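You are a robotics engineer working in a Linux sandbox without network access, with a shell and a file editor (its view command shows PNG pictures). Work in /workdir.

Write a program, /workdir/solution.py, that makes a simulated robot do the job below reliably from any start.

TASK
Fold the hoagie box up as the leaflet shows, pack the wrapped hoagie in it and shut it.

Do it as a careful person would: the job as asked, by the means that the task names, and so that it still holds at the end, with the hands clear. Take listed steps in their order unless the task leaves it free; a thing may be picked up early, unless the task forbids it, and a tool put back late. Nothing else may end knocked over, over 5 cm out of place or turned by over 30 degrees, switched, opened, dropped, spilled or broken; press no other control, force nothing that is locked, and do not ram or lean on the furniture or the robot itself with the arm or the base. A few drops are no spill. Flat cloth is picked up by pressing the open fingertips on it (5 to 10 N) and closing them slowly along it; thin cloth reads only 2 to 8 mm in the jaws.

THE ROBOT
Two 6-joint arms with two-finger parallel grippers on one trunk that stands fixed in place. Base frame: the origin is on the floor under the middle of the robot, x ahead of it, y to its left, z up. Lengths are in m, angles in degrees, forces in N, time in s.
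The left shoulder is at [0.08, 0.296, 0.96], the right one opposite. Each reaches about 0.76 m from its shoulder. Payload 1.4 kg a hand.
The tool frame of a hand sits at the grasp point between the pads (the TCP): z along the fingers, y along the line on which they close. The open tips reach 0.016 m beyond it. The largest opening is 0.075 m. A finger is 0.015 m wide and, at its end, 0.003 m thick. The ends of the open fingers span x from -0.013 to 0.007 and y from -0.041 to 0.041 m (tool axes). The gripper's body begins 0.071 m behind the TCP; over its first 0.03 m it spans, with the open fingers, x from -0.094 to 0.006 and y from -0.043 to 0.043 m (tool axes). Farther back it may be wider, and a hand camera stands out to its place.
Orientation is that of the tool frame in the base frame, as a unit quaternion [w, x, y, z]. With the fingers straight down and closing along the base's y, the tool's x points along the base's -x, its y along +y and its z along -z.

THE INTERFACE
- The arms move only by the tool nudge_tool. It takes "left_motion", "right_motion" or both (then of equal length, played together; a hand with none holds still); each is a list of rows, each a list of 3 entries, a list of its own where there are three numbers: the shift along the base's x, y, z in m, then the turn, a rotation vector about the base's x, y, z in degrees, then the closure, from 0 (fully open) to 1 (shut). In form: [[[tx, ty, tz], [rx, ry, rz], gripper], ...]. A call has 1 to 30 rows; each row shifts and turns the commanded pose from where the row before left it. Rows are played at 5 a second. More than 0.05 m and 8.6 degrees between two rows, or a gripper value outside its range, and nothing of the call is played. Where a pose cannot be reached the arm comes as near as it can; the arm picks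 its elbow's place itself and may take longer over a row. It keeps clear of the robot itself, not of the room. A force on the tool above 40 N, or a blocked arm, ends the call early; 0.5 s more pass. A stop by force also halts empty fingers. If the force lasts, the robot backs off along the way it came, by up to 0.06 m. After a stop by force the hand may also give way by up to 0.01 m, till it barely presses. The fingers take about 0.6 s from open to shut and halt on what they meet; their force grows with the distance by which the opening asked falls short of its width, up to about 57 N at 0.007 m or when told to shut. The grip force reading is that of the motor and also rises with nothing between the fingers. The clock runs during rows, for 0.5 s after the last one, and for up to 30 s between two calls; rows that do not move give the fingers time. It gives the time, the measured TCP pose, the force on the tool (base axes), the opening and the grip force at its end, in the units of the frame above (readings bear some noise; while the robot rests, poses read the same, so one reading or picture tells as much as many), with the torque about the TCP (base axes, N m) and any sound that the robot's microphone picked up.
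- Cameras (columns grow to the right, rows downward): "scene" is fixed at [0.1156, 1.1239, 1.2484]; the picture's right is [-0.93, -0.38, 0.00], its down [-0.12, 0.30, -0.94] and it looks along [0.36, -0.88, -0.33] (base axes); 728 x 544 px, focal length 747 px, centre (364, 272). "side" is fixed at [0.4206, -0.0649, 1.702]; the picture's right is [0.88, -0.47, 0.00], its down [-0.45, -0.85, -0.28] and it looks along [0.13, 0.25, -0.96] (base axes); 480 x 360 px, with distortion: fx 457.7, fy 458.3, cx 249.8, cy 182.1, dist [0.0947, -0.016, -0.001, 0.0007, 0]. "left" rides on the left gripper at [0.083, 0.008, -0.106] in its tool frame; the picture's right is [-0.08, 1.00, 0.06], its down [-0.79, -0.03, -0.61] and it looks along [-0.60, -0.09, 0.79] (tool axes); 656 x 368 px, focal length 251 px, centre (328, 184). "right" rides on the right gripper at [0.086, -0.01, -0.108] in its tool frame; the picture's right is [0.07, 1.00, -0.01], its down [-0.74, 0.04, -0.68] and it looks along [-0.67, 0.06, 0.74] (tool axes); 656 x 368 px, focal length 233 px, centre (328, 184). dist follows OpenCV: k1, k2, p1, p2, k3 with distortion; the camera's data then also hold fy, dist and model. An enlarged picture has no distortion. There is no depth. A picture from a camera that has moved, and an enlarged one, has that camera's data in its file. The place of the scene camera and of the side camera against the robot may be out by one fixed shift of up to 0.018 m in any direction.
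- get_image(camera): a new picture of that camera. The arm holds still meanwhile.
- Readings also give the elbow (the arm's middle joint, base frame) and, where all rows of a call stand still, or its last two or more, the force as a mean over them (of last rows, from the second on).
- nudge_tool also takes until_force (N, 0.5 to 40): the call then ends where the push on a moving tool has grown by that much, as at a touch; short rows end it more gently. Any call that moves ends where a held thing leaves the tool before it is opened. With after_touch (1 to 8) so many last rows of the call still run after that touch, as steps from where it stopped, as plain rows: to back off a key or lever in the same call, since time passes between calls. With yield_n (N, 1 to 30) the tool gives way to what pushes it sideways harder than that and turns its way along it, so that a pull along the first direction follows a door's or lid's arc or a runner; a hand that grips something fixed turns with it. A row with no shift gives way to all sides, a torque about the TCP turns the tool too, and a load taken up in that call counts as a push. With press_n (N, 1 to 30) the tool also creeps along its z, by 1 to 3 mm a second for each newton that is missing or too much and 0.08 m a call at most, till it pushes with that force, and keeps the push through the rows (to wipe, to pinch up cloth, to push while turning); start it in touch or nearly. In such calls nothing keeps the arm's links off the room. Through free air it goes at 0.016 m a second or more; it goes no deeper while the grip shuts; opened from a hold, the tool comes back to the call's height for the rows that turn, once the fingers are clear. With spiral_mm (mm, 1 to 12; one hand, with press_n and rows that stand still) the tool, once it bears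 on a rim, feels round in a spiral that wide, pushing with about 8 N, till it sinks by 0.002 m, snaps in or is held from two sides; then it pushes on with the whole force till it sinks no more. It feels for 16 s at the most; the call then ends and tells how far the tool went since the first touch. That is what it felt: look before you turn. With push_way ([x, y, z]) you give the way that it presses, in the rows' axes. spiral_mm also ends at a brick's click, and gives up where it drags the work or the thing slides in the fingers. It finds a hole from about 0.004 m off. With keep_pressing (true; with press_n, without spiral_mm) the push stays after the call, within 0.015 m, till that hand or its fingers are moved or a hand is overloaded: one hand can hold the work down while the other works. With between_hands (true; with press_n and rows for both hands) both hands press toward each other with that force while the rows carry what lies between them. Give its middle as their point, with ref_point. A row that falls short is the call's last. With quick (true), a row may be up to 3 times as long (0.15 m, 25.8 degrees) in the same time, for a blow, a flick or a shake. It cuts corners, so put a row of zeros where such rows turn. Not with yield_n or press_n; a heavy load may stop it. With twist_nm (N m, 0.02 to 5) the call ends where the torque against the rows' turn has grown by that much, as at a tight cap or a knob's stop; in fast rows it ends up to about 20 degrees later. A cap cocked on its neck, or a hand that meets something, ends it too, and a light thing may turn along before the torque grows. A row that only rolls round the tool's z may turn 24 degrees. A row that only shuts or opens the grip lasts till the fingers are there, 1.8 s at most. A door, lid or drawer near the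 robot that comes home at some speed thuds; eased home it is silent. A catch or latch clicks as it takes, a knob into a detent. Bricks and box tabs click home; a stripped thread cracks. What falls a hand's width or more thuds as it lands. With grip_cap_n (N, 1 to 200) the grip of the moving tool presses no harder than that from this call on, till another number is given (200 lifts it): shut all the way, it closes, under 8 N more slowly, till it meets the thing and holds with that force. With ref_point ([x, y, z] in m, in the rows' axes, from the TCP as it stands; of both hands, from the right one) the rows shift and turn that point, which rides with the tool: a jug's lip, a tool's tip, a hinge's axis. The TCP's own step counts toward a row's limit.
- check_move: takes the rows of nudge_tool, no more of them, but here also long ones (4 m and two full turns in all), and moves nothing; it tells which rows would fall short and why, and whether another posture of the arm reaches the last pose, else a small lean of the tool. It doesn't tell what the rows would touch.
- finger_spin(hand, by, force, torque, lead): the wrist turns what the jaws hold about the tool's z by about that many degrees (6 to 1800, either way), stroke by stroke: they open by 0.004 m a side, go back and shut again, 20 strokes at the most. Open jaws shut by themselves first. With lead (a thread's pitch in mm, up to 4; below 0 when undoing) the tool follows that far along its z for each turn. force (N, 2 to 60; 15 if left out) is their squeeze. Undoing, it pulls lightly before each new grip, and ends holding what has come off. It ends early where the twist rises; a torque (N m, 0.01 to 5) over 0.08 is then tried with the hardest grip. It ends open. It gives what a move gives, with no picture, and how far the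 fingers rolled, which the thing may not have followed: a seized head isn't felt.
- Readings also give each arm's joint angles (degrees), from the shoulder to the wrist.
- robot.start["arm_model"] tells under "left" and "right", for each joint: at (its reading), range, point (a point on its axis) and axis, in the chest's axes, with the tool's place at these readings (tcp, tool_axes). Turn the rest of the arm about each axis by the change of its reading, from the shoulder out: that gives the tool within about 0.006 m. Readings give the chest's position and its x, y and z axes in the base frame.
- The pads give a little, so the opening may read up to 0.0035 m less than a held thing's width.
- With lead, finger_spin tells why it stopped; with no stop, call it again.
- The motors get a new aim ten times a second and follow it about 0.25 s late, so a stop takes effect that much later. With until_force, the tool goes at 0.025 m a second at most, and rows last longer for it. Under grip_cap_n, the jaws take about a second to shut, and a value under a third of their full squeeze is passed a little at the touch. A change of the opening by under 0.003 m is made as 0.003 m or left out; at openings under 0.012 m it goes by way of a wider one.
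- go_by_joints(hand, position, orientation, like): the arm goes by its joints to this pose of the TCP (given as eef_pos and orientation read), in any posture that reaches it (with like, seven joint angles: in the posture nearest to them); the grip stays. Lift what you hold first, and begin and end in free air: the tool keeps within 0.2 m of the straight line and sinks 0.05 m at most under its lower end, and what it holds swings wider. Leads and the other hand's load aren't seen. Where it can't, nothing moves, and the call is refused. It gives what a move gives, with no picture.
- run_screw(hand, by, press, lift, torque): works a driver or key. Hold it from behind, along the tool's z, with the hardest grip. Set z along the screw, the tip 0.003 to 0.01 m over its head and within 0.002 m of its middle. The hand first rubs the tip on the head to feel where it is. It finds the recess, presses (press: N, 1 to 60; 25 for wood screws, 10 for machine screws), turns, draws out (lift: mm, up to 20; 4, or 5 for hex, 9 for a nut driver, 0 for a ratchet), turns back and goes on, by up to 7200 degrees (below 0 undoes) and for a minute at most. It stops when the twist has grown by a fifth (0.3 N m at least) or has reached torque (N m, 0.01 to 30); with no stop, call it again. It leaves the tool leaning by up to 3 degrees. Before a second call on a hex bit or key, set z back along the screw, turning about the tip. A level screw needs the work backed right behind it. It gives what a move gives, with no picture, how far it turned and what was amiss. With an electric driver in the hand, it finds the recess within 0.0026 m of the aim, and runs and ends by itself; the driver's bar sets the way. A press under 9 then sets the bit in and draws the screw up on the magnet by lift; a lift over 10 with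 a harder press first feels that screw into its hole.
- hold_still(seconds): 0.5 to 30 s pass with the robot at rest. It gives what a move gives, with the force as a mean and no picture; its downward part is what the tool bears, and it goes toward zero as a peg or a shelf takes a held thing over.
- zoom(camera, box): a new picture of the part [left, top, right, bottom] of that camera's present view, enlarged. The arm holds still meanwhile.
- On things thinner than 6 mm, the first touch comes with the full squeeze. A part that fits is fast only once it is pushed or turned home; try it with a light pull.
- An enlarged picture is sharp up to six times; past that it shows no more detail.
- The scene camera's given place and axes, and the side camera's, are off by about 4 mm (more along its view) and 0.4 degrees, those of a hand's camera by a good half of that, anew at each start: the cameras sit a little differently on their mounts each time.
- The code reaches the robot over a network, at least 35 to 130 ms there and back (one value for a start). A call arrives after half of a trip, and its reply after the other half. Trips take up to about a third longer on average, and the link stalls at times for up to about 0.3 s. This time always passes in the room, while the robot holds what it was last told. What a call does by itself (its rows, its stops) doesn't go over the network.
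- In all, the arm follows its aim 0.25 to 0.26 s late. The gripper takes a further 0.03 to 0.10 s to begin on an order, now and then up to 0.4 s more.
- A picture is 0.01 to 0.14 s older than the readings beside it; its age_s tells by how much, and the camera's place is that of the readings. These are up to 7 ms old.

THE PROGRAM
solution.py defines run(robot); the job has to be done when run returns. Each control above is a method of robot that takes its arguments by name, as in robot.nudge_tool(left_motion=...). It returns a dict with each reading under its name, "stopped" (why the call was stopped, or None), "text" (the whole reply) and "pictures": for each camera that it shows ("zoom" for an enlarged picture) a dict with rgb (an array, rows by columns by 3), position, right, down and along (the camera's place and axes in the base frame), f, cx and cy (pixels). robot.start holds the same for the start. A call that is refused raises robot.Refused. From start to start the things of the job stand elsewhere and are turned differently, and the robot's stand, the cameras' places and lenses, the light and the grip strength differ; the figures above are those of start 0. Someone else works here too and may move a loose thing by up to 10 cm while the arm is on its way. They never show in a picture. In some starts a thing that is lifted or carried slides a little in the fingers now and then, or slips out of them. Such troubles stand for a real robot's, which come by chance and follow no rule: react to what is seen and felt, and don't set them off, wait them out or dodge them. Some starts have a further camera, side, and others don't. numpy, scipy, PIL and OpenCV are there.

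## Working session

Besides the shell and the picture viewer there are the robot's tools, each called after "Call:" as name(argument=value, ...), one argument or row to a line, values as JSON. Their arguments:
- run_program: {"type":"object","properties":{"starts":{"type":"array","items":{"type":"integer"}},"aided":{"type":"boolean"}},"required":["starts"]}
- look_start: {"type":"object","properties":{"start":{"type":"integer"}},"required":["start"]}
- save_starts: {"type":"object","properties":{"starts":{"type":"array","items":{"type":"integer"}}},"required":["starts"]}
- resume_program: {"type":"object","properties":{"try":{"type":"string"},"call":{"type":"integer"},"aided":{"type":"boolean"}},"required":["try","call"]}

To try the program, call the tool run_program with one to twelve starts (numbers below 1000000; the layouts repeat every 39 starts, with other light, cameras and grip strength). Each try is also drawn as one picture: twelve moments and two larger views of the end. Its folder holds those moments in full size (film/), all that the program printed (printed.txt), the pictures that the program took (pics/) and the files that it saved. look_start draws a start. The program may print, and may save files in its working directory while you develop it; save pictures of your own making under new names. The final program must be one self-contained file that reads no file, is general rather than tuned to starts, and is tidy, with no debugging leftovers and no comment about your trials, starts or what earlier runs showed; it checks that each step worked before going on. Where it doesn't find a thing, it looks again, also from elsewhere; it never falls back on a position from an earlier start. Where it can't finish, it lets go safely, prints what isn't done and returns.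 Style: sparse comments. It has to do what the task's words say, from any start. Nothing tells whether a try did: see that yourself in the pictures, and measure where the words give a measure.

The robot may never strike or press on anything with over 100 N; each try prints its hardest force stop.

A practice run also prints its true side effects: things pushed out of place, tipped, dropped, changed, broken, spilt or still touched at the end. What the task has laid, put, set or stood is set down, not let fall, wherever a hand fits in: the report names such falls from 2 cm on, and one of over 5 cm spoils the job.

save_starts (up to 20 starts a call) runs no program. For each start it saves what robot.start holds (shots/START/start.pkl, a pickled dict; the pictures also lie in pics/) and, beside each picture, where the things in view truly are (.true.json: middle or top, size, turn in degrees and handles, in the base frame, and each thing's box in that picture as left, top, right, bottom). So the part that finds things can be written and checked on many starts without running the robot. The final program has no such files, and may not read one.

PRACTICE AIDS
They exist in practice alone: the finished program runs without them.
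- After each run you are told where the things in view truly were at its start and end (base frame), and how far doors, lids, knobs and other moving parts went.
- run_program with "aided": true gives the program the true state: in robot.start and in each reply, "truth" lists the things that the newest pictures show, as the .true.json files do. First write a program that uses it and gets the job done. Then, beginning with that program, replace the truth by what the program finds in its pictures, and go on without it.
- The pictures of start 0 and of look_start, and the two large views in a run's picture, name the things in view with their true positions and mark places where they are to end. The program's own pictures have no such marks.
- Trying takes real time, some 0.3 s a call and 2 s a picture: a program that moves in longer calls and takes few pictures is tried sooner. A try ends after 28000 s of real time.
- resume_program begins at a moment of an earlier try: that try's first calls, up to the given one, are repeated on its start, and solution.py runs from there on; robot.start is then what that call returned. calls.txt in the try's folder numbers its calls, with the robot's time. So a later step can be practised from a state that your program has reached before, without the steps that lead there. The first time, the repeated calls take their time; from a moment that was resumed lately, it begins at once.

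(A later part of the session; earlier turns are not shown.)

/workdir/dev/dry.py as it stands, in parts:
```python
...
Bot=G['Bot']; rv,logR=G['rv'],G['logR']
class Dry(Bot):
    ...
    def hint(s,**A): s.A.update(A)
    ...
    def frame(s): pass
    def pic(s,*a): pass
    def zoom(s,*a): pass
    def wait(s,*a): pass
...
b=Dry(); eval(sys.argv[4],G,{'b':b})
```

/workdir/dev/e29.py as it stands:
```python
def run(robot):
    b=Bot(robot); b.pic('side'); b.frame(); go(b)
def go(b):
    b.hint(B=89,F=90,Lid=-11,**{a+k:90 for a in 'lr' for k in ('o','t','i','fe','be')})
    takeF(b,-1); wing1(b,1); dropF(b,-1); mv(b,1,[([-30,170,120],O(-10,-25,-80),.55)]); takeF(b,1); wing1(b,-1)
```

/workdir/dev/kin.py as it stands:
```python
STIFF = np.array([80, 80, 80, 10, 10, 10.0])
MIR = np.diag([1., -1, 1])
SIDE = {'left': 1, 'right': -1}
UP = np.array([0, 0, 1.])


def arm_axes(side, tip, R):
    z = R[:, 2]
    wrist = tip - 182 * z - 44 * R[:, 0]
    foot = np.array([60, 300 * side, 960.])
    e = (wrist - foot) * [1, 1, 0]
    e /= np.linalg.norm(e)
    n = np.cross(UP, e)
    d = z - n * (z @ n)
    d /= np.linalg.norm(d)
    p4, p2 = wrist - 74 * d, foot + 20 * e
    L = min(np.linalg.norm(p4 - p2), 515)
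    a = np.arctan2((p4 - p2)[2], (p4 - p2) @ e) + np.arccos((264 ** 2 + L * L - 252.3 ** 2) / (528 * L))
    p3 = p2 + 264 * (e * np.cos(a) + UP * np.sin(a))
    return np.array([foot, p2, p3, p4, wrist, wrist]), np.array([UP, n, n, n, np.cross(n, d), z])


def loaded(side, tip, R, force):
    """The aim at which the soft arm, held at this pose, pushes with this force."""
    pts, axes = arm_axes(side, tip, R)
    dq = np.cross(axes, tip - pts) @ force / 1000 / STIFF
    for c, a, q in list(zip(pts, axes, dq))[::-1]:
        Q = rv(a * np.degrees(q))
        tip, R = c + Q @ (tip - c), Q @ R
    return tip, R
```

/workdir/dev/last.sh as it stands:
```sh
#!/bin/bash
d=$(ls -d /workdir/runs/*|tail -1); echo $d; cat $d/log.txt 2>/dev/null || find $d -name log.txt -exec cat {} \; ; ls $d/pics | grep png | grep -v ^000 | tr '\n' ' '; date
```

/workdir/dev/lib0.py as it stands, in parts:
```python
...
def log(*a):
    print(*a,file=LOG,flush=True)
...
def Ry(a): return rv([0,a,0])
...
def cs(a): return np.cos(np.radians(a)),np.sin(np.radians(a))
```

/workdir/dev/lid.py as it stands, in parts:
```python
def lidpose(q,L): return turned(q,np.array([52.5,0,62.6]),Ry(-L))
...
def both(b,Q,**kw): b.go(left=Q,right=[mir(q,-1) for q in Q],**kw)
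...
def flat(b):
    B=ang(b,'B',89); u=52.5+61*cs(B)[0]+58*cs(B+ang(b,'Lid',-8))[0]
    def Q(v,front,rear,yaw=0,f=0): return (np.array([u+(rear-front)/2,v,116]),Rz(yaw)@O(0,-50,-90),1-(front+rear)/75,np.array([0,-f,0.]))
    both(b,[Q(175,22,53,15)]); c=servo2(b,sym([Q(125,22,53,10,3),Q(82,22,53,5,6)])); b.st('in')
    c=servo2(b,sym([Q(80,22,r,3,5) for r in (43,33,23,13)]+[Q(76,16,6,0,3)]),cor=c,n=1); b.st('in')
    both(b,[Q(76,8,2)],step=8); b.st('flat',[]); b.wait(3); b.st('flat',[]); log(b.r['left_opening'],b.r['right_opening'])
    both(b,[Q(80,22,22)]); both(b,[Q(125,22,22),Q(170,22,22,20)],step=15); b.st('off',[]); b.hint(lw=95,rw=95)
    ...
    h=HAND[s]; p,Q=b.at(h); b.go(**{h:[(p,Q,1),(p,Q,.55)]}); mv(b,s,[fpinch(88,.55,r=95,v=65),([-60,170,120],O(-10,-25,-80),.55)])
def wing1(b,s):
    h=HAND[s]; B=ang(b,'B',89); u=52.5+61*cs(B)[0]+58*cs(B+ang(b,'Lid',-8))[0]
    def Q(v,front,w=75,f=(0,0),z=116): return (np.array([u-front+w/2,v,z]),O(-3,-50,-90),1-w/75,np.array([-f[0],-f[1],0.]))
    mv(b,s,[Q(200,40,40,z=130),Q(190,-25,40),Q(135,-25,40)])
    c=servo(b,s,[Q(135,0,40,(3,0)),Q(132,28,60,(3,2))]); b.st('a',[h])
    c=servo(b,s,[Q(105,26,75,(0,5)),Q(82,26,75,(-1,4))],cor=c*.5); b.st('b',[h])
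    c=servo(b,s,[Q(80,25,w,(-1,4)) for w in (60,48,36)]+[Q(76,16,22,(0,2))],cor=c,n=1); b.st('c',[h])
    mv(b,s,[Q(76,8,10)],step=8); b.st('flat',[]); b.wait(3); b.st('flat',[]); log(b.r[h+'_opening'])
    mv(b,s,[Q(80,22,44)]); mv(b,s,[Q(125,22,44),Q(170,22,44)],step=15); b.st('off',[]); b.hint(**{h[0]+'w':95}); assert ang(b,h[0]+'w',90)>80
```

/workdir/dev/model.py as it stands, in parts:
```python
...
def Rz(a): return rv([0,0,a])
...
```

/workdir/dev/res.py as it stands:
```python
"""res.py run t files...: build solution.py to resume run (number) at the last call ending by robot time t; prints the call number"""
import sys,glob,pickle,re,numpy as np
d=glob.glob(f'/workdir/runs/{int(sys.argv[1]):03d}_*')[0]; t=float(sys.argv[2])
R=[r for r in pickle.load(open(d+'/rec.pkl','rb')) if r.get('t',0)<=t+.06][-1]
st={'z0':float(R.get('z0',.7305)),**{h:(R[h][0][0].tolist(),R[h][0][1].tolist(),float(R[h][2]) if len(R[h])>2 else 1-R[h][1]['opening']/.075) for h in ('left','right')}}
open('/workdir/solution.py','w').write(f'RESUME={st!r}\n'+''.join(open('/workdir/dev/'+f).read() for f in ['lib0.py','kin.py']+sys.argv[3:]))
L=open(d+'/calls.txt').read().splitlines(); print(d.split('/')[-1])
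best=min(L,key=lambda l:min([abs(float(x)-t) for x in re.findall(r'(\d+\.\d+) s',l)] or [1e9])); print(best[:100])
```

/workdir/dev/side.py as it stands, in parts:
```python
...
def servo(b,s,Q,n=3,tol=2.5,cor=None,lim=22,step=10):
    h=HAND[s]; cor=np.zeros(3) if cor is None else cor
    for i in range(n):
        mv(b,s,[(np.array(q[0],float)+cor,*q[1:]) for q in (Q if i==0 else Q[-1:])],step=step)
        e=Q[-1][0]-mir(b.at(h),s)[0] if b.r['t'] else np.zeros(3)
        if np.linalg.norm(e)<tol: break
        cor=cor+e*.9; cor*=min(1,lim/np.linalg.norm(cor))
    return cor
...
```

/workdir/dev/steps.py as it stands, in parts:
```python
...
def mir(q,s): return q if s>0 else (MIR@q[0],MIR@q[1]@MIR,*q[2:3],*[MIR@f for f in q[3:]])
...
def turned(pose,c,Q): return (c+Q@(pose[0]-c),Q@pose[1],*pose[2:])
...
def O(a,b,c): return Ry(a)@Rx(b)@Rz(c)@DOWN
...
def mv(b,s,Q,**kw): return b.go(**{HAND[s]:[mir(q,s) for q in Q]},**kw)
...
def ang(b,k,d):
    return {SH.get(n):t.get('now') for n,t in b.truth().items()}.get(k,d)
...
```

```bash
cd /workdir && ls; ls runs 2>/dev/null | tail -5; bash dev/last.sh
```

```text
__pycache__
dev
pics
runs
shots
solution.py
start0
view
058_start10
059_start10
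060_start10
061_start10
062_start10
/workdir/runs/062_start10
hold t334.5 R[-57 -50 35] d[-38 -49 -33] f[-0 2 22] | F=88.4 B=89.2 Lid=-12.5 rfe=89.5 rbe=89.5 lo=89.6 ro=89.6 lt=79.7 rt=79.2 li=99.5 ri=100.0 lw=-3.0 | box[2 2 2] y-96 t2
a t342.1 L[67 130 116] d[-9 -5 -6] f[-3 0 0] | F=89.0 B=91.3 Lid=-1.2 lw=29.8 | box[0 0 3] y-96 t3
b t346.4 L[98 90 127] d[-32 -33 -11] f[3 11 3] | F=86.7 Lid=8.6 lw=11.8 | box[4 -9 1] y-99 t0
c t347.9 L[74 87 120] d[-30 -28 -10] f[1 12 2] | Lid=8.2 lw=14.4 | box[5 -11 1] y-100 t0
flat t349.3 | Lid=3.3 T=-1.2 lw=13.8 | box[5 -11 1] y-100 t0
flat t352.9 |  | box[5 -11 1] y-100 t0
0.0098
off t356.3 | F=88.3 Lid=1.1 lw=6.1 | box[5 -11 3] y-100 t2
235_side.png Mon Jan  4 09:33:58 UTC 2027
```

```bash
cd /workdir && ls runs/057_start10 runs/057_start10/film; ls start0/pics; cat start0/pics/000_scene.true.json 2>/dev/null | head -c 3000
```

```text
runs/057_start10:
calls.txt
film
film.png
log.txt
pics
printed.txt
rec.pkl
solution.py

runs/057_start10/film:
00_276s.png
01_291s.png
02_291s.png
03_307s.png
04_307s.png
05_324s.png
06_324s.png
07_342s.png
08_342s.png
09_356s.png
10_356s.png
11_356s.png
000_left.json
000_left.png
000_right.json
000_right.png
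000_scene.json
000_scene.png
000_side.json
000_side.png
```

View /workdir/start0/pics/000_scene.png

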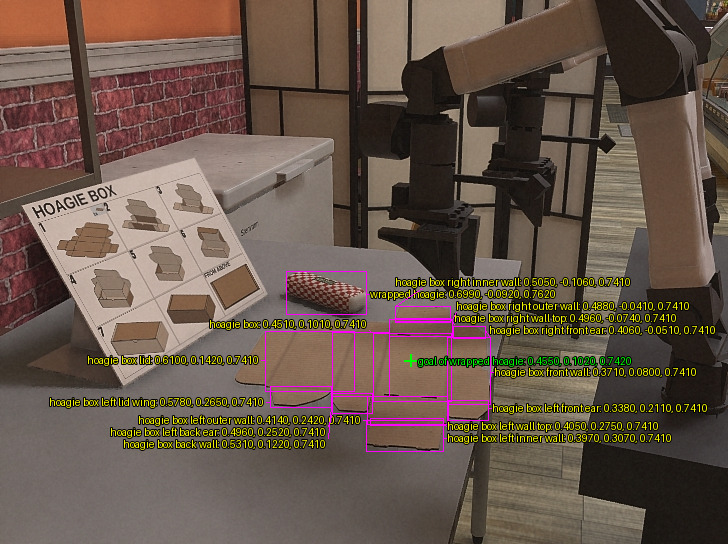

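```bash
cd /workdir && ls runs/062_start10/film; python3 - <<'P'
import cv2,glob,numpy as np
fs=sorted(glob.glob('/workdir/runs/062_start10/film/*.png'))
ims=[cv2.imread(f) for f in fs]
print(ims[0].shape)
P
```

```text
00_291s.png
01_291s.png
02_307s.png
03_307s.png
04_307s.png
05_324s.png
06_324s.png
07_341s.png
08_341s.png
09_341s.png
10_356s.png
11_356s.png
(400, 640, 3)
```

View /workdir/runs/062_start10/film.png

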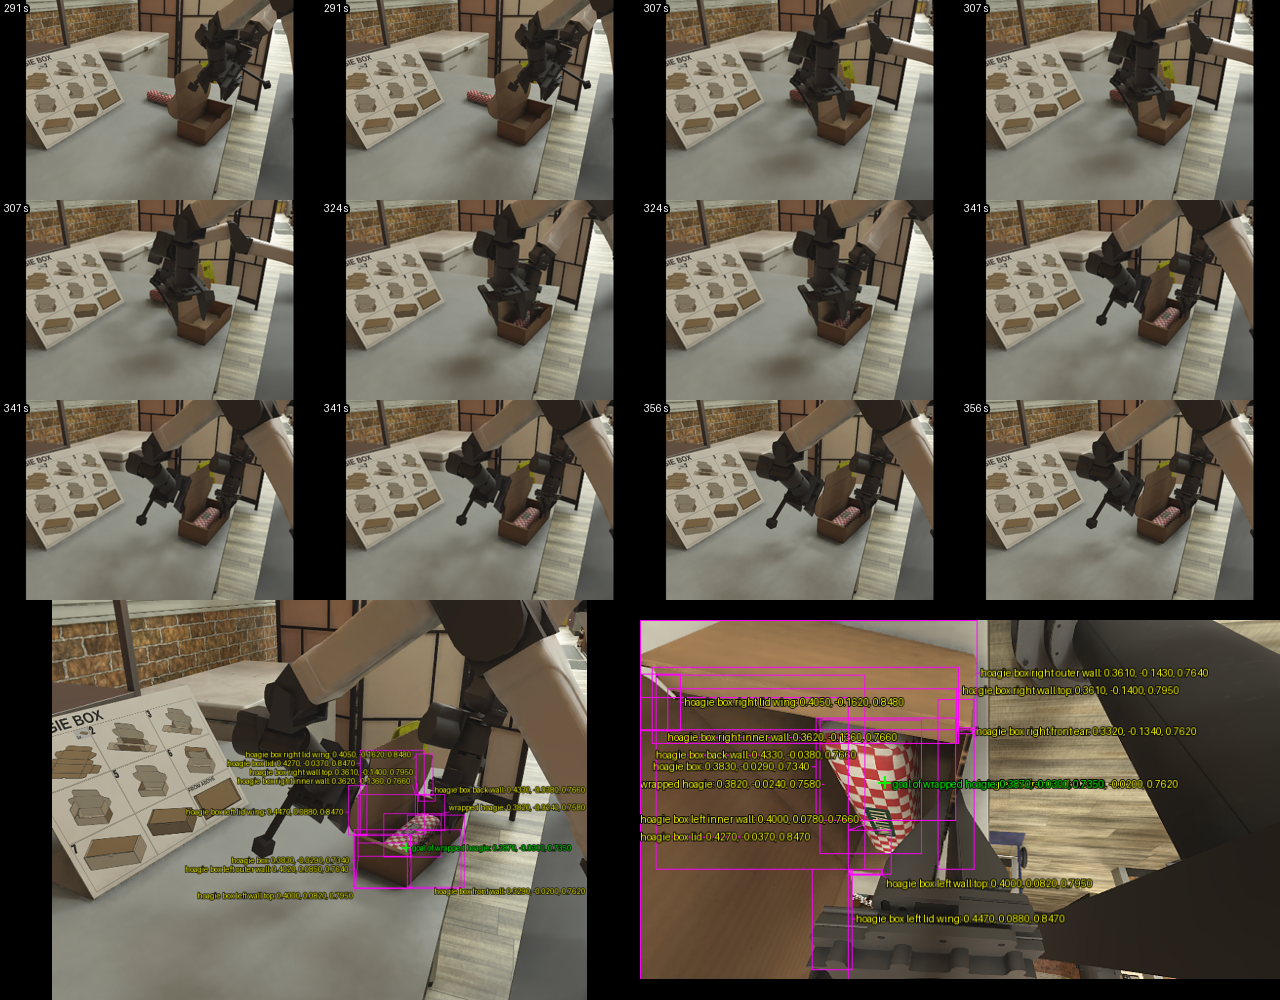

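```bash
cd /workdir && python3 - <<'P'
s=open('dev/lid.py').read()
i=s.index('def wing1')
s=s[:i]+'''def wing1(b,s,hold=3):
    h=HAND[s]; B=ang(b,'B',89); u=52.5+61*cs(B)[0]+38*cs(B+ang(b,'Lid',-8))[0]
    def Q(v,front,w=75,f=(0,0),z=96): return (np.array([u-front+w/2,v,z]),O(-3,-58,-90),1-w/75,np.array([-f[0],-f[1],0.]))
    mv(b,s,[Q(200,40,z=120),Q(190,-22),Q(140,-22)])
    c=servo(b,s,[Q(140,5,75,(3,0)),Q(130,32,75,(3,2))]); b.st('a',[h])
    c=servo(b,s,[Q(108,34,75,(0,4))],cor=c*.5,n=2); b.st('b',[h])
    c=servo(b,s,[Q(84,22,75,(-2,3))],cor=c,n=2); b.st('b',[h]); assert ang(b,h[0]+'w',120)>100
    c=servo(b,s,[Q(82,22,w,(-2,3)) for w in (60,48,36)]+[Q(80,16,22,(0,2))],cor=c,n=1); b.st('c',[h])
    mv(b,s,[Q(80,8,10)],step=8); b.st('flat',[]); b.wait(hold); b.st('flat',[]); log(b.r[h+'_opening'])
    mv(b,s,[Q(82,22,44)]); mv(b,s,[Q(125,22,44),Q(170,22,44)],step=15); b.st('off',[]); b.hint(**{h[0]+'w':95}); assert ang(b,h[0]+'w',90)>80
'''
open('dev/lid.py','w').write(s)
P
python3 dev/dry.py .38 -.02 -8 'go(b)' steps.py side.py lid.py e29.py; python3 dev/res.py 57 327.7 steps.py side.py lid.py e29.py
```

```text
8 mv -146 [L body/lw 2 @1.0]
9 mv -146 [L body/lw 0 @4.0]
10 mv -146 [L body/lw 0 @0.7]
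11 mv -146 [L body/lw 0 @0.3]
23 mv -146 [R body/rw 2 @1.0]
24 mv -146 [R body/rw 0 @4.0]
25 mv -146 [R body/rw 0 @0.7]
26 mv -146 [R body/rw 0 @0.3]
057_start10
179 327.7 s nudge_tool
```

Call:
resume_program(
  try="057_start10",
  call=179,
  aided=true,
)

```text
start 10: the program crashed; ended at 347 s after 13 calls; force stops 0; side effects: hoagie box front is still touched; hoagie box lid is still touched; hoagie box left dust is still touched; picture: runs/063_start10/film.png
truly, at the start (base frame, m): hoagie box middle [0.439, 0.093, 0.732], turned -92.0 degrees; wrapped hoagie middle [0.616, -0.139, 0.753], turned -10.0 degrees; hoagie box inside top [0.443, 0.093, 0.733], turned -92.0 degrees; hoagie box right front ear middle [0.353, -0.04, 0.732], turned to -0.0 degrees (shut 90.0, open 0.0); hoagie box right inner wall middle [0.432, -0.12, 0.732], turned to 0.0 degrees (shut 90.0, open 0.0); hoagie box right wall top middle [0.433, -0.087, 0.732], turned to 0.0 degrees (shut 90.0, open 0.0); hoagie box right outer wall middle [0.435, -0.053, 0.732], turned to 0.0 degrees (shut 90.0, open 0.0); hoagie box left front ear middle [0.362, 0.231, 0.732], turned to -0.0 degrees (shut 90.0, open 0.0); hoagie box front wall middle [0.357, 0.096, 0.732], turned to -0.0 degrees (shut 90.0, open 0.0); hoagie box left outer wall middle [0.444, 0.24, 0.732], turned to -0.0 degrees (shut 90.0, open 0.0); hoagie box right back ear middle [0.516, -0.045, 0.732], turned to 0.0 degrees (shut 90.0, open 0.0); hoagie box left wall top middle [0.445, 0.273, 0.732], turned to 0.0 degrees (shut 90.0, open 0.0); hoagie box left inner wall middle [0.446, 0.307, 0.732], turned to 0.0 degrees (shut 90.0, open 0.0); hoagie box left back ear middle [0.525, 0.226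, 0.732], turned to 0.0 degrees (shut 90.0, open 0.0); hoagie box back wall middle [0.522, 0.09, 0.732], turned to -0.0 degrees (shut 90.0, open 0.0); hoagie box right lid wing middle [0.6, -0.039, 0.732], turned to 0.0 degrees (shut 90.0, open 0.0)
truly, at the end (base frame, m): hoagie box middle [0.381, -0.024, 0.732], turned -98.0 degrees; wrapped hoagie middle [0.381, -0.018, 0.756], turned 83.0 degrees; hoagie box inside top [0.385, -0.024, 0.734], turned -98.0 degrees; hoagie box front wall middle [0.327, -0.016, 0.762], turned to 87.0 degrees (shut 90.0, open 0.0); hoagie box left lid wing middle [0.428, 0.08, 0.845], turned to 76.7 degrees (shut 90.0, open 0.0); hoagie box right front ear middle [0.334, -0.131, 0.762], turned to 89.5 degrees (shut 90.0, open 0.0); hoagie box right inner wall middle [0.365, -0.131, 0.764], turned to 100.0 degrees (shut 90.0, open 0.0); hoagie box right wall top middle [0.365, -0.135, 0.794], turned to 79.2 degrees (shut 90.0, open 0.0); hoagie box right outer wall middle [0.364, -0.138, 0.763], turned to 89.6 degrees (shut 90.0, open 0.0); hoagie box left wall top middle [0.396, 0.088, 0.794], turned to 79.7 degrees (shut 90.0, open 0.0); hoagie box left inner wall middle [0.396, 0.084, 0.764], turned to 99.5 degrees (shut 90.0, open 0.0); hoagie box left outer wall middle [0.397, 0.091, 0.763], turned to 89.6 degrees (shut 90.0, open 0.0); hoagie box back wall middle [0.432, -0.031, 0.763], turned to 91.3 degrees (shut 90.0, open 0.0); hoagie box lid middle [0.434, -0.031, 0.844], turned to -4.9 degrees (shut 90.0, open 0.0); hoagie box right lid wing middle [0.416, -0.157, 0.844], turned to 0.0 degrees (shut 90.0, open 0.0); hoagie box tuck flap middle [0.439, -0.032, 0.922], turned to -0.0 degrees (shut 90.0, open 0.0)
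truly, parts that move: hoagie box right front ear turns from 90 (shut) to 0 (open) degrees: -0 at the start, -0 to 89.5 on the way, 89.5 at the end; hoagie box right inner wall turns from 90 (shut) to 0 (open) degrees: 0 at the start, 0 to 100 on the way, 100 at the end; hoagie box right wall top turns from 90 (shut) to 0 (open) degrees: 0 at the start, 0 to 79.2 on the way, 79.2 at the end; hoagie box right outer wall turns from 90 (shut) to 0 (open) degrees: 0 at the start, 0 to 89.6 on the way, 89.6 at the end; hoagie box left front ear turns from 90 (shut) to 0 (open) degrees: -0 at the start, -0 to 89.5 on the way, 89.5 at the end; hoagie box front wall turns from 90 (shut) to 0 (open) degrees: -0 at the start, -0 to 90.2 on the way, 87 at the end; hoagie box left outer wall turns from 90 (shut) to 0 (open) degrees: -0 at the start, -0 to 89.6 on the way, 89.6 at the end; hoagie box right back ear turns from 90 (shut) to 0 (open) degrees: 0 at the start, 0 to 0 on the way, 0 at the end
Traceback (most recent call last):
  File "solution.py", line 343, in run
    b=Bot(robot); b.pic('side'); b.frame(); go(b)
                                            ~~^^^
  File "solution.py", line 346, in go
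    takeF(b,-1); wing1(b,1); dropF(b,-1); mv(b,1,[([-30,170,120],O(-10,-25,-80),.55)]); takeF(b,1); wing1(b,-1)
                 ~~~~~^^^^^
  File "solution.py", line 338, in wing1
    c=servo(b,s,[Q(84,22,75,(-2,3))],cor=c,n=2); b.st('b',[h]); assert ang(b,h[0]+'w',120)>100
                                                                       ^^^^^^^^^^^^^^^^^^^^^^^
AssertionError
```

```bash
cd /workdir && bash dev/last.sh
```

```text
/workdir/runs/063_start10
hold t334.5 R[-57 -50 35] d[-38 -49 -33] f[-0 2 22] | F=88.4 B=89.2 Lid=-12.5 lfe=89.5 lbe=89.5 lo=89.6 ro=89.6 lt=79.7 rt=79.2 li=99.5 ri=100.0 lw=-3.0 | box[2 2 2] y-96 t2
a t342.4 L[66 128 96] d[-9 -6 -4] f[-1 1 -1] | F=88.9 B=91.0 Lid=-8.1 lw=51.0 | box[0 0 3] y-96 t3
b t344.9 L[79 111 104] d[-28 -19 -7] f[4 5 0] | F=90.2 Lid=-5.6 lw=57.7 | box[0 0 4] y-96 t4
b t347.2 L[93 100 96] d[-22 -37 4] f[-2 9 2] | F=87.0 Lid=-4.9 lw=76.8 | box[3 -6 1] y-98 t0
236_side.png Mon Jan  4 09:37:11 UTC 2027
```

```bash
cd /workdir && python3 - <<'P'
s=open('dev/lid.py').read()
i=s.index('def wing1')
s=s[:i]+'''def wing1(b,s,hold=3):
    h=HAND[s]; B=ang(b,'B',89); u=52.5+61*cs(B)[0]+38*cs(B+ang(b,'Lid',-8))[0]
    def Q(v,front,w=75,f=(0,0),z=98): return (np.array([u-front+w/2,v,z]),O(-3,-58,-90),1-w/75,np.array([-f[0],-f[1],0.]))
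    def A(w,l=35):
        c,n=cs(w); return Q(104.8+l*c,l*n+8*c,75,4*np.array(cs(w-10)))
    mv(b,s,[Q(200,40,z=120),Q(190,-22),Q(140,-22)])
    c=servo(b,s,[A(0),A(30),A(55)],n=2); b.st('a',[h])
    c=servo(b,s,[A(75),A(95)],cor=c,n=2); b.st('b',[h])
    c=servo(b,s,[A(115),A(135)],cor=c,n=2); b.st('b',[h]); assert ang(b,h[0]+'w',120)>100
    c=servo(b,s,[Q(80,20,w,(-2,3)) for w in (60,48,36)]+[Q(78,16,22,(0,2))],cor=c,n=1); b.st('c',[h])
    mv(b,s,[Q(78,8,10)],step=8); b.st('flat',[]); b.wait(hold); b.st('flat',[]); log(b.r[h+'_opening'])
    mv(b,s,[Q(82,22,44)]); mv(b,s,[Q(125,22,44),Q(170,22,44)],step=15); b.st('off',[]); b.hint(**{h[0]+'w':95}); assert ang(b,h[0]+'w',90)>80
'''
open('dev/lid.py','w').write(s)
P
python3 dev/res.py 57 327.7 steps.py side.py lid.py e29.py
```

```text
057_start10
179 327.7 s nudge_tool
```

Call:
resume_program(
  try="057_start10",
  call=179,
  aided=true,
)

```text
start 10: the program crashed; ended at 347 s after 12 calls; force stops 0; side effects: hoagie box front is still touched; hoagie box lid is still touched; hoagie box left dust is still touched; picture: runs/064_start10/film.png
truly, at the start (base frame, m): hoagie box middle [0.439, 0.093, 0.732], turned -92.0 degrees; wrapped hoagie middle [0.616, -0.139, 0.753], turned -10.0 degrees; hoagie box inside top [0.443, 0.093, 0.733], turned -92.0 degrees; hoagie box right front ear middle [0.353, -0.04, 0.732], turned to -0.0 degrees (shut 90.0, open 0.0); hoagie box right inner wall middle [0.432, -0.12, 0.732], turned to 0.0 degrees (shut 90.0, open 0.0); hoagie box right wall top middle [0.433, -0.087, 0.732], turned to 0.0 degrees (shut 90.0, open 0.0); hoagie box right outer wall middle [0.435, -0.053, 0.732], turned to 0.0 degrees (shut 90.0, open 0.0);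 hoagie box left front ear middle [0.362, 0.231, 0.732], turned to -0.0 degrees (shut 90.0, open 0.0); hoagie box front wall middle [0.357, 0.096, 0.732], turned to -0.0 degrees (shut 90.0, open 0.0); hoagie box left outer wall middle [0.444, 0.24, 0.732], turned to -0.0 degrees (shut 90.0, open 0.0); hoagie box right back ear middle [0.516, -0.045, 0.732], turned to 0.0 degrees (shut 90.0, open 0.0); hoagie box left wall top middle [0.445, 0.273, 0.732], turned to 0.0 degrees (shut 90.0, open 0.0); hoagie box left inner wall middle [0.446, 0.307, 0.732], turned to 0.0 degrees (shut 90.0, open 0.0); hoagie box left back ear middle [0.525, 0.226, 0.732], turned to 0.0 degrees (shut 90.0, open 0.0); hoagie box back wall middle [0.522, 0.09, 0.732], turned to -0.0 degrees (shut 90.0, open 0.0); hoagie box right lid wing middle [0.6, -0.039, 0.732], turned to 0.0 degrees (shut 90.0, open 0.0)
truly, at the end (base frame, m): hoagie box middle [0.381, -0.027, 0.732], turned -99.0 degrees; wrapped hoagie middle [0.382, -0.022, 0.756], turned 82.0 degrees; hoagie box inside top [0.385, -0.028, 0.733], turned -99.0 degrees; hoagie box front wall middle [0.328, -0.018, 0.762], turned to 86.7 degrees (shut 90.0, open 0.0); hoagie box left lid wing middle [0.43, 0.077, 0.845], turned to 75.8 degrees (shut 90.0, open 0.0); hoagie box right front ear middle [0.333, -0.133, 0.762], turned to 89.4 degrees (shut 90.0, open 0.0); hoagie box right inner wall middle [0.364, -0.135, 0.764], turned to 100.0 degrees (shut 90.0, open 0.0); hoagie box right wall top middle [0.363, -0.138, 0.793], turned to 79.2 degrees (shut 90.0, open 0.0); hoagie box right outer wall middle [0.363, -0.142, 0.762], turned to 89.6 degrees (shut 90.0, open 0.0); hoagie box left wall top middle [0.399, 0.084, 0.793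], turned to 79.7 degrees (shut 90.0, open 0.0); hoagie box left inner wall middle [0.399, 0.081, 0.764], turned to 99.5 degrees (shut 90.0, open 0.0); hoagie box left outer wall middle [0.4, 0.088, 0.762], turned to 89.6 degrees (shut 90.0, open 0.0); hoagie box back wall middle [0.432, -0.035, 0.762], turned to 91.3 degrees (shut 90.0, open 0.0); hoagie box lid middle [0.434, -0.035, 0.844], turned to -3.3 degrees (shut 90.0, open 0.0); hoagie box right lid wing middle [0.413, -0.161, 0.844], turned to 0.0 degrees (shut 90.0, open 0.0); hoagie box tuck flap middle [0.436, -0.036, 0.921], turned to -0.0 degrees (shut 90.0, open 0.0)
truly, parts that move: hoagie box right front ear turns from 90 (shut) to 0 (open) degrees: -0 at the start, -0 to 89.4 on the way, 89.4 at the end; hoagie box right inner wall turns from 90 (shut) to 0 (open) degrees: 0 at the start, 0 to 100 on the way, 100 at the end; hoagie box right wall top turns from 90 (shut) to 0 (open) degrees: 0 at the start, 0 to 79.2 on the way, 79.2 at the end; hoagie box right outer wall turns from 90 (shut) to 0 (open) degrees: 0 at the start, 0 to 89.6 on the way, 89.6 at the end; hoagie box left front ear turns from 90 (shut) to 0 (open) degrees: -0 at the start, -0 to 89.5 on the way, 89.4 at the end; hoagie box front wall turns from 90 (shut) to 0 (open) degrees: -0 at the start, -0 to 89.4 on the way, 86.7 at the end; hoagie box left outer wall turns from 90 (shut) to 0 (open) degrees: -0 at the start, -0 to 89.6 on the way, 89.6 at the end; hoagie box right back ear turns from 90 (shut) to 0 (open) degrees: 0 at the start, 0 to 0 on the way, 0 at the end
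Traceback (most recent call last):
  File "solution.py", line 345, in run
    b=Bot(robot); b.pic('side'); b.frame(); go(b)
                                            ~~^^^
  File "solution.py", line 348, in go
    takeF(b,-1); wing1(b,1); dropF(b,-1); mv(b,1,[([-30,170,120],O(-10,-25,-80),.55)]); takeF(b,1); wing1(b,-1)
                 ~~~~~^^^^^
  File "solution.py", line 340, in wing1
    c=servo(b,s,[A(115),A(135)],cor=c,n=2); b.st('b',[h]); assert ang(b,h[0]+'w',120)>100
                                                                  ^^^^^^^^^^^^^^^^^^^^^^^
AssertionError
```

```bash
cd /workdir && bash dev/last.sh
```

```text
/workdir/runs/064_start10
hold t334.5 R[-57 -50 35] d[-38 -49 -33] f[-0 2 22] | F=88.4 B=89.2 Lid=-12.5 lfe=89.5 lbe=89.5 lo=89.6 ro=89.6 lt=79.7 rt=79.2 li=99.5 ri=100.0 lw=-3.0 | box[2 2 2] y-96 t2
a t342.2 L[63 120 101] d[-7 -5 -4] f[-2 1 -0] | F=89.2 B=91.3 Lid=-8.0 lw=67.9 | box[0 0 3] y-96 t3
b t344.9 L[84 109 105] d[-30 -21 -8] f[6 7 0] | Lid=-4.2 lw=56.3 | box[0 0 3] y-96 t3
b t347.2 L[96 95 100] d[-20 -37 3] f[-1 11 2] | F=86.7 Lid=-3.3 lw=75.8 | box[3 -9 1] y-99 t0
236_side.png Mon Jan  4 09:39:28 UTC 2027
```

```bash
cd /workdir && python3 - <<'P'
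import pickle,numpy as np,sys
sys.path.insert(0,'dev')
import model as M
from scipy.spatial.transform import Rotation as Rot
R=pickle.load(open('runs/064_start10/rec.pkl','rb'))
F=M.Rz(-6)
for r in R[4:]:
    c,d,g=r['left']; q=d['orientation']; Q=Rot.from_quat([*q[1:],q[0]]).as_matrix()
    f=np.array(d['contact_force']); m=np.array(d['moment'])
    print(r['t'],(np.array(d['eef_pos'])*1000+16*Q[:,2]),'ftool',Q.T@f,'mtool',Q.T@m*1000,'j',d['joint angles'],'z',F.T@Q[:,2]*100,'y',F.T@Q[:,1]*100,d['opening'])
P
ls runs/064_start10/film
```

```text
338.3 [518.  112.2 830.2] ftool [-0.1 -2.  -0.2] mtool [22.2 -2.1  2. ] j [6.9, 51.1, 0.0, 73.3, 50.8, 31.8, -87.9] z [  3.3 -85.  -52.5] y [99.9  0.5  5.4] 0.075
341.1 [445.7  96.5 829.7] ftool [ 1.6  2.3 -1.3] mtool [60.7 10.1 34.9] j [10.0, 38.7, 0.0, 96.5, 39.1, 31.0, -83.2] z [ -0.8 -85.9 -51.3] y [100.   -0.8  -0.3] 0.0749
342.2 [454.3  94.6 831.9] ftool [ 0.3 -1.8 -0.4] mtool [21.9 21.1 21.7] j [9.9, 40.3, 0.0, 93.3, 41.1, 30.6, -83.7] z [ -1.2 -86.2 -50.7] y [100.   -1.1  -0.4] 0.0749
343.6 [476.9  81.3 833.5] ftool [ 4.   5.  -4.1] mtool [ 189.4 -124.9   32. ] j [11.2, 40.7, 0.0, 92.7, 33.3, 31.3, -80.5] z [  4.2 -86.2 -50.6] y [99.6 -0.5  9. ] 0.0749
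344.9 [473.5  81.4 835.6] ftool [ 3.9  6.2 -5.6] mtool [ 231.  -122.7   29.3] j [11.5, 37.2, 0.0, 99.1, 25.6, 31.8, -78.9] z [  8.2 -86.2 -50.1] y [98.9  0.8 15. ] 0.0748
346.3 [483.1  69.  830.6] ftool [ 4.7  4.2 -7.5] mtool [ 451.  -113.6   74.7] j [14.1, 36.8, 0.0, 100.0, 18.9, 36.8, -72.3] z [ 13.1 -82.7 -54.6] y [98.5  4.4 16.9] 0.0748
347.2 [484.3  67.  830.2] ftool [  4.2   0.  -10.3] mtool [489.9 -46.4  77.7] j [14.6, 36.8, 0.0, 99.8, 18.4, 37.7, -71.1] z [ 13.7 -82.  -55.5] y [98.5  5.1 16.6] 0.0748
00_325s.png
01_325s.png
02_325s.png
03_342s.png
04_342s.png
05_342s.png
06_342s.png
07_342s.png
08_342s.png
09_347s.png
10_347s.png
11_347s.png
```

```bash
cd /workdir && python3 - <<'P'
import cv2
im=cv2.imread('runs/064_start10/film.png')[600:]
cv2.imwrite('view/m.png',(255*(im/255.)**.7).astype('uint8'))
P
```

```text
(no output)
```

View /workdir/view/m.png

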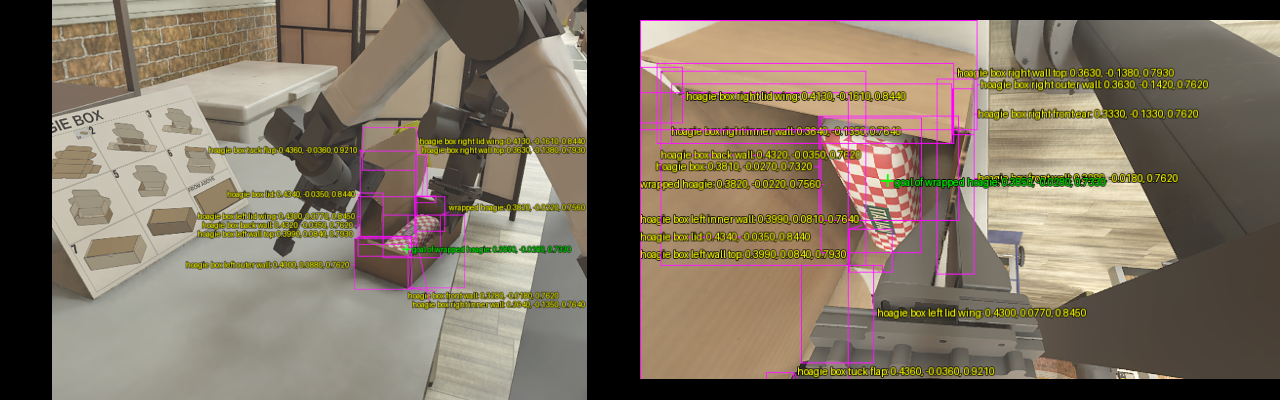

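```bash
cd /workdir
cat > dev/e31.py <<'E'
def wingp(w,g=1,back=0,L=0,l=26,r=56,lean=52,f=(0,0,0)):
    R=O(0,-lean,-90); q=(np.array([52.5,104.8+l,62.6+r])-back*R[:,2],R,g,np.array(f,float))
    return lidpose(turned(q,np.array([52.5,104.8,0]),Rz(w)),L)
def wing2(b,s,H):
    h=HAND[s]; o=HAND[-s]; W=lambda *a,**k:wingp(*a,L=-5,**k); k=h[0]+'w'
    for w in (30,60,90,110,125):
        b.hint(**{k:w}); mv(b,s,[W(w,f=(0,0,-2))],step=12)
        if w>80: b.st(str(w),[h])
    b.wait(3); b.hint(**{k:72})
    mv(b,s,[W(100),W(75),W(75,.6)]); mv(b,s,[W(75,.6,45)]); b.st('off',[]); b.frame(); u=57.5
    def Q(v,front,w=75,f=(0,0),z=112): return (np.array([u-front+w/2,v,z]),O(3,-55,-90),1-w/75,np.array([-f[0],-f[1],0.]))
    mv(b,s,[([10,165,135],W(45)[1],.6),Q(160,32,60),Q(128,32,60)])
    b.go(**{h:[mir(Q(108,32,60,(.5,4)),s),mir(Q(86,28,60,(-1,3)),s)],o:[mir(H(2.5),-s)]},step=10); b.st('in'); assert ang(b,k,120)>100
    b.go(**{h:[mir(Q(82,20,36,(0,2)),s)],o:[mir(H(1.5),-s)]},step=5); b.st('in',[h])
    b.go(**{h:[mir(Q(82,8,10),s)],o:[mir(H(0),-s)]},step=5); b.st('flat',[h]); log(b.r[h+'_opening'],b.r[h+'_gripper_force']); b.hint(**{k:175})
    return lambda f,w=10,v=82:Q(v,w/2+3,w,(0,f))
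def run(robot):
    b=Bot(robot); b.pic('side'); b.frame(); go(b)
def go(b):
    b.hint(B=89,F=90,Lid=-5,**{a+k:90 for a in 'lr' for k in ('o','t','i','fe','be')})
    W=wingp
    both(b,[([20,230,150],O(-10,-40,-70),.2),W(0,.2,50,-5)]); both(b,[W(0,.2,0,-5)]); both(b,[W(0,1,0,-5)]); b.st('pinch'); log(b.r['left_opening'],b.r['right_opening'])
    H=wing2(b,1,lambda f:W(0,L=-5,f=(0,-f,-2)))
    H=wing2(b,-1,H); b.wait(4)
    both(b,[H(0,50)]); both(b,[H(0,50,125),H(0,50,170)],step=15); b.st('off',[]); b.zoom([0,0,100],90)
E
python3 dev/dry.py .38 -.02 -8 'go(b)' steps.py side.py lid.py e31.py; python3 dev/res.py 57 327.7 steps.py side.py lid.py e31.py
```

```text
057_start10
179 327.7 s nudge_tool
```

Call:
resume_program(
  try="057_start10",
  call=179,
  aided=true,
)

```text
start 10: the program ran to its end; ended at 384 s after 33 calls; force stops 0; side effects: none; picture: runs/065_start10/film.png
truly, at the start (base frame, m): hoagie box middle [0.439, 0.093, 0.732], turned -92.0 degrees; wrapped hoagie middle [0.616, -0.139, 0.753], turned -10.0 degrees; hoagie box inside top [0.443, 0.093, 0.733], turned -92.0 degrees; hoagie box right front ear middle [0.353, -0.04, 0.732], turned to -0.0 degrees (shut 90.0, open 0.0); hoagie box right inner wall middle [0.432, -0.12, 0.732], turned to 0.0 degrees (shut 90.0, open 0.0); hoagie box right wall top middle [0.433, -0.087, 0.732], turned to 0.0 degrees (shut 90.0, open 0.0); hoagie box right outer wall middle [0.435, -0.053, 0.732], turned to 0.0 degrees (shut 90.0, open 0.0); hoagie box left front ear middle [0.362, 0.231, 0.732], turned to -0.0 degrees (shut 90.0, open 0.0); hoagie box front wall middle [0.357, 0.096, 0.732], turned to -0.0 degrees (shut 90.0, open 0.0); hoagie box left outer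 wall middle [0.444, 0.24, 0.732], turned to -0.0 degrees (shut 90.0, open 0.0); hoagie box right back ear middle [0.516, -0.045, 0.732], turned to 0.0 degrees (shut 90.0, open 0.0); hoagie box left wall top middle [0.445, 0.273, 0.732], turned to 0.0 degrees (shut 90.0, open 0.0); hoagie box left inner wall middle [0.446, 0.307, 0.732], turned to 0.0 degrees (shut 90.0, open 0.0); hoagie box left back ear middle [0.525, 0.226, 0.732], turned to 0.0 degrees (shut 90.0, open 0.0); hoagie box back wall middle [0.522, 0.09, 0.732], turned to -0.0 degrees (shut 90.0, open 0.0); hoagie box right lid wing middle [0.6, -0.039, 0.732], turned to 0.0 degrees (shut 90.0, open 0.0)
truly, at the end (base frame, m): hoagie box middle [0.395, -0.02, 0.732], turned -99.0 degrees; wrapped hoagie middle [0.392, -0.014, 0.756], turned 83.0 degrees; hoagie box inside top [0.399, -0.021, 0.733], turned -99.0 degrees; hoagie box left lid wing middle [0.448, 0.074, 0.847], turned to 99.4 degrees (shut 90.0, open 0.0); hoagie box right lid wing middle [0.418, -0.127, 0.847], turned to 96.8 degrees (shut 90.0, open 0.0); hoagie box left wall top middle [0.412, 0.091, 0.793], turned to 79.8 degrees (shut 90.0, open 0.0); hoagie box right wall top middle [0.378, -0.131, 0.793], turned to 79.2 degrees (shut 90.0, open 0.0); hoagie box right back ear middle [0.407, -0.136, 0.761], turned to 89.5 degrees (shut 90.0, open 0.0); hoagie box left outer wall middle [0.412, 0.095, 0.762], turned to 89.6 degrees (shut 90.0, open 0.0); hoagie box right outer wall middle [0.377, -0.135, 0.762], turned to 89.6 degrees (shut 90.0, open 0.0); hoagie box left inner wall middle [0.411, 0.088, 0.764], turned to 99.4 degrees (shut 90.0, open 0.0); hoagie box right inner wall middle [0.378, -0.128, 0.764], turned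 to 100.1 degrees (shut 90.0, open 0.0); hoagie box lid middle [0.455, -0.029, 0.843], turned to -10.7 degrees (shut 90.0, open 0.0); hoagie box tuck flap middle [0.468, -0.031, 0.92], turned to 1.1 degrees (shut 90.0, open 0.0); hoagie box back wall middle [0.446, -0.028, 0.762], turned to 90.6 degrees (shut 90.0, open 0.0); hoagie box front wall middle [0.343, -0.012, 0.762], turned to 89.5 degrees (shut 90.0, open 0.0)
truly, parts that move: hoagie box right front ear turns from 90 (shut) to 0 (open) degrees: -0 at the start, -0 to -0 on the way, -0 at the end; hoagie box right inner wall turns from 90 (shut) to 0 (open) degrees: 0 at the start, 0 to 100.1 on the way, 100.1 at the end; hoagie box right wall top turns from 90 (shut) to 0 (open) degrees: 0 at the start, 0 to 79.2 on the way, 79.2 at the end; hoagie box right outer wall turns from 90 (shut) to 0 (open) degrees: 0 at the start, 0 to 89.6 on the way, 89.6 at the end; hoagie box left front ear turns from 90 (shut) to 0 (open) degrees: -0 at the start, -0 to 89.5 on the way, 89.5 at the end; hoagie box front wall turns from 90 (shut) to 0 (open) degrees: -0 at the start, -0 to 89.5 on the way, 89.5 at the end; hoagie box left outer wall turns from 90 (shut) to 0 (open) degrees: -0 at the start, -0 to 89.6 on the way, 89.6 at the end; hoagie box right back ear turns from 90 (shut) to 0 (open) degrees: 0 at the start, 0 to 89.5 on the way, 89.5 at the end
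```

```bash
cd /workdir && bash dev/last.sh
```

```text
/workdir/runs/065_start10
pinch t333.0 L[59 130 123] d[-1 1 -5] f[-0 1 1] R[55 -132 119] d[3 1 -1] f[1 -1 2] | B=89.7 Lid=-3.0 lfe=89.5 lbe=89.5 lo=89.6 ro=89.6 lt=79.7 rt=79.2 li=99.5 ri=100.0 lw=-1.4 rw=-2.0 | box[2 1 1] y-99 t0
0.0021 0.0021
90 t337.4 L[27 102 118] d[-5 7 -8] f[-1 5 -1] | lw=89.3 rw=-0.4 | box[1 0 1] y-98 t0
110 t338.6 L[31 92 117] d[-5 6 -6] f[-1 3 1] | B=90.3 lw=109.1 | box[3 0 2] y-98 t1
125 t339.7 L[36 87 116] d[-6 4 -3] f[-2 4 1] | lw=124.9 | box[5 -0 2] y-99 t1
off t347.0 | lw=70.7 rw=-0.9 | box[5 -0 2] y-99 t1
in t352.1 L[61 81 118] d[3 -7 2] f[0 3 0] R[53 -133 119] d[1 7 -3] f[-1 -1 4] | Lid=-4.1 lw=140.7 rw=-1.5 | box[2 1 1] y-99 t0
in t353.3 L[55 80 116] d[-1 -6 -0] f[-1 2 -1] | B=90.7 lw=137.5 rw=-5.3 | box[10 3 1] y-103 t0
flat t354.9 L[56 81 116] d[-2 1 -4] f[1 -1 -0] | lw=166.7 rw=-3.1 | box[5 2 1] y-100 t0
0.0102 1.4
90 t359.2 R[33 -102 122] d[-9 -8 -10] f[0 -2 3] | lw=167.1 rw=87.8 | box[8 3 1] y-99 t0
110 t360.4 R[36 -92 122] d[-9 -6 -9] f[-2 -2 3] | Lid=-4.6 rw=108.6 | box[8 3 1] y-99 t0
125 t361.4 R[40 -87 122] d[-8 -3 -8] f[0 -4 2] | rw=123.1 | box[8 3 1] y-99 t0
off t368.8 | rw=69.7 | box[9 3 1] y-98 t0
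in t373.9 L[52 78 115] d[1 -6 2] f[-1 1 1] R[59 -83 114] d[6 7 7] f[-2 -2 0] | Lid=-5.8 T=0.4 lw=168.0 rw=135.7 | box[1 -1 1] y-98 t0
in t375.1 R[52 -81 109] d[3 6 7] f[2 -0 1] | T=0.9 rw=138.2 | box[4 -1 1] y-96 t0
flat t376.1 R[54 -84 109] d[0 2 3] f[-2 -1 0] | Lid=-4.5 lw=167.0 rw=169.5 | box[4 -0 1] y-98 t0
0.0083 1.6
off t383.9 | Lid=-10.7 lw=99.4 rw=96.8 | box[4 -0 1] y-99 t0
236_side.png 270_scene.png 271_zoom.png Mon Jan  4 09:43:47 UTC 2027
```

```bash
cd /workdir
sed '/^def run/,$d' dev/e31.py > dev/wing.py
cat > dev/e32.py <<'E'
def tuckp(L,T,g=1,back=0,l=32,v=-45,f=(0,0,0),lean=35):
    R=O(0,lean,90); q=(np.array([52.5,v,164.1+l])-back*R[:,2],R,g,np.array(f,float))
    return lidpose(turned(q,np.array([52.5,0,164.1]),Ry(-T)),L)
def lidA(L,M=.3,d=6,r=48,v=60,bias=10):
    c,s=cs(L); C,S=cs(min(L+bias,90))
    return np.array([52.5-r*s+d*c,v,62.6+r*c+d*s*.6]),O(0,-45,0),1,M*1000/r*np.array([-C,0,-S])
def tuckB(L,T,M=0,d=4,l=36,v=-45):
    p=tuckp(L,T,l=l,v=v)[0]; c,s=cs(L+T); n=np.array([-c,0,-s])
    return p-d*n,O(-42,20,90),1,n*M*1000/l
def run(robot):
    b=Bot(robot); b.pic('side'); b.frame(); go(b)
def go(b):
    b.hint(B=90,F=90,Lid=-10,**{a+k:90 for a in 'lr' for k in ('o','t','i','fe','be','w')}); P=tuckp
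    b.go(right=[([20,-190,250],O(0,40,90),.3),P(-10,0,.3,60),P(-10,0,.3)],left=[([80,200,130],O(0,-45,-20),1),lidA(-10,0,40,v=140)]); b.go(right=[P(-10,0)]); b.st('pinch',['right']); log(b.r['right_opening'])
    for T in (35,70,105): b.go(right=[P(-8,T,f=(1,0,-4))],step=12); b.hint(T=T)
    b.st('T',['right']); b.wait(3)
    for L,T in ((10,75),(30,62),(47,55)): b.go(right=[P(L,T,f=(-1,0,-3.5))],step=12); b.hint(Lid=L,T=T); b.st('L',['right'])
    b.frame(); L=47
    cA=servo(b,1,[lidA(L,0,25),lidA(L,0),lidA(L,.2)]); b.st('A',['left'])
    b.go(right=[P(L,52),P(L,52,.6)]); b.go(right=[P(L,52,.6,50)]); b.st('off',[]); b.frame()
    q=tuckB(L,50,d=25); b.go(right=[(q[0]+[-35,-10,0],q[1],1),q])
    c=None
    for Q in ([(55,0),(70,.1),(85,.18)],[(100,.27),(114,.3)]):
        c=servo(b,-1,[mir(tuckB(L,*x),-1) for x in Q],cor=c); b.st('B'); b.hint(T=Q[-1][0])
    b.zoom([0,0,80],90)
    for L in (57,67):
        qa,qb=lidA(L,.2),tuckB(L,110,.27); b.go(left=[(qa[0]+cA,*qa[1:])],right=[(qb[0]+c,*qb[1:])],step=6); b.st(str(L)); b.hint(Lid=L)
    b.go(left=[lidA(72,.4)],right=[tuckB(67,100,0,12)],step=8); b.st('72'); b.zoom([0,0,80],90)
    b.go(left=[lidA(82,.5),lidA(92,.5)],right=[([-60,-45,125],O(-25,20,90),1)],step=6); b.st('90'); b.hint(Lid=90,T=90)
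    R=O(-15,20,90); b.go(right=[([-32,-45,90],R,1),([-32,-45,65],R,1),([-32,-45,65],R,1,[0,0,-10])],step=8); b.st('press'); b.wait(12); b.st('held',[])
    b.go(left=[lidA(90,0),lidA(90,0,100,v=120)],right=[([-32,-45,66],R,1),([-50,-120,150],R,1)]); b.st('free',[]); b.wait(5); b.st('free',[]); b.zoom([0,0,60],90)
E
python3 dev/dry.py .395 -.02 -9 'go(b)' steps.py side.py lid.py e32.py; python3 dev/res.py 65 383.9 steps.py side.py lid.py e32.py
```

```text
1 go 14 [L reach 2 @2.0] [L j4 -85 @1.0]
5 go 15 [R j4 -115 @1.0]
6 go 17 [R j4 -115 @0.3] [R body/stand 17 @1.0]
7 go 17 [R j4 -119 @1.0] [R body/stand 0 @0.7]
8 go 17 [R j4 -142 @1.0] [R body/stand 0 @0.3]
10 go 20 [R j4 -144 @0.3] [R body/stand 0 @0.3]
11 go 20 [R j4 -156 @1.0] [R body/stand 0 @0.3] [R cam/stand 15 @1.0]
12 go 21 [R j4 -96 @0.3] [R body/stand 0 @0.3] [R cam/stand 13 @0.3]
065_start10
210 383.9 s nudge_tool
```

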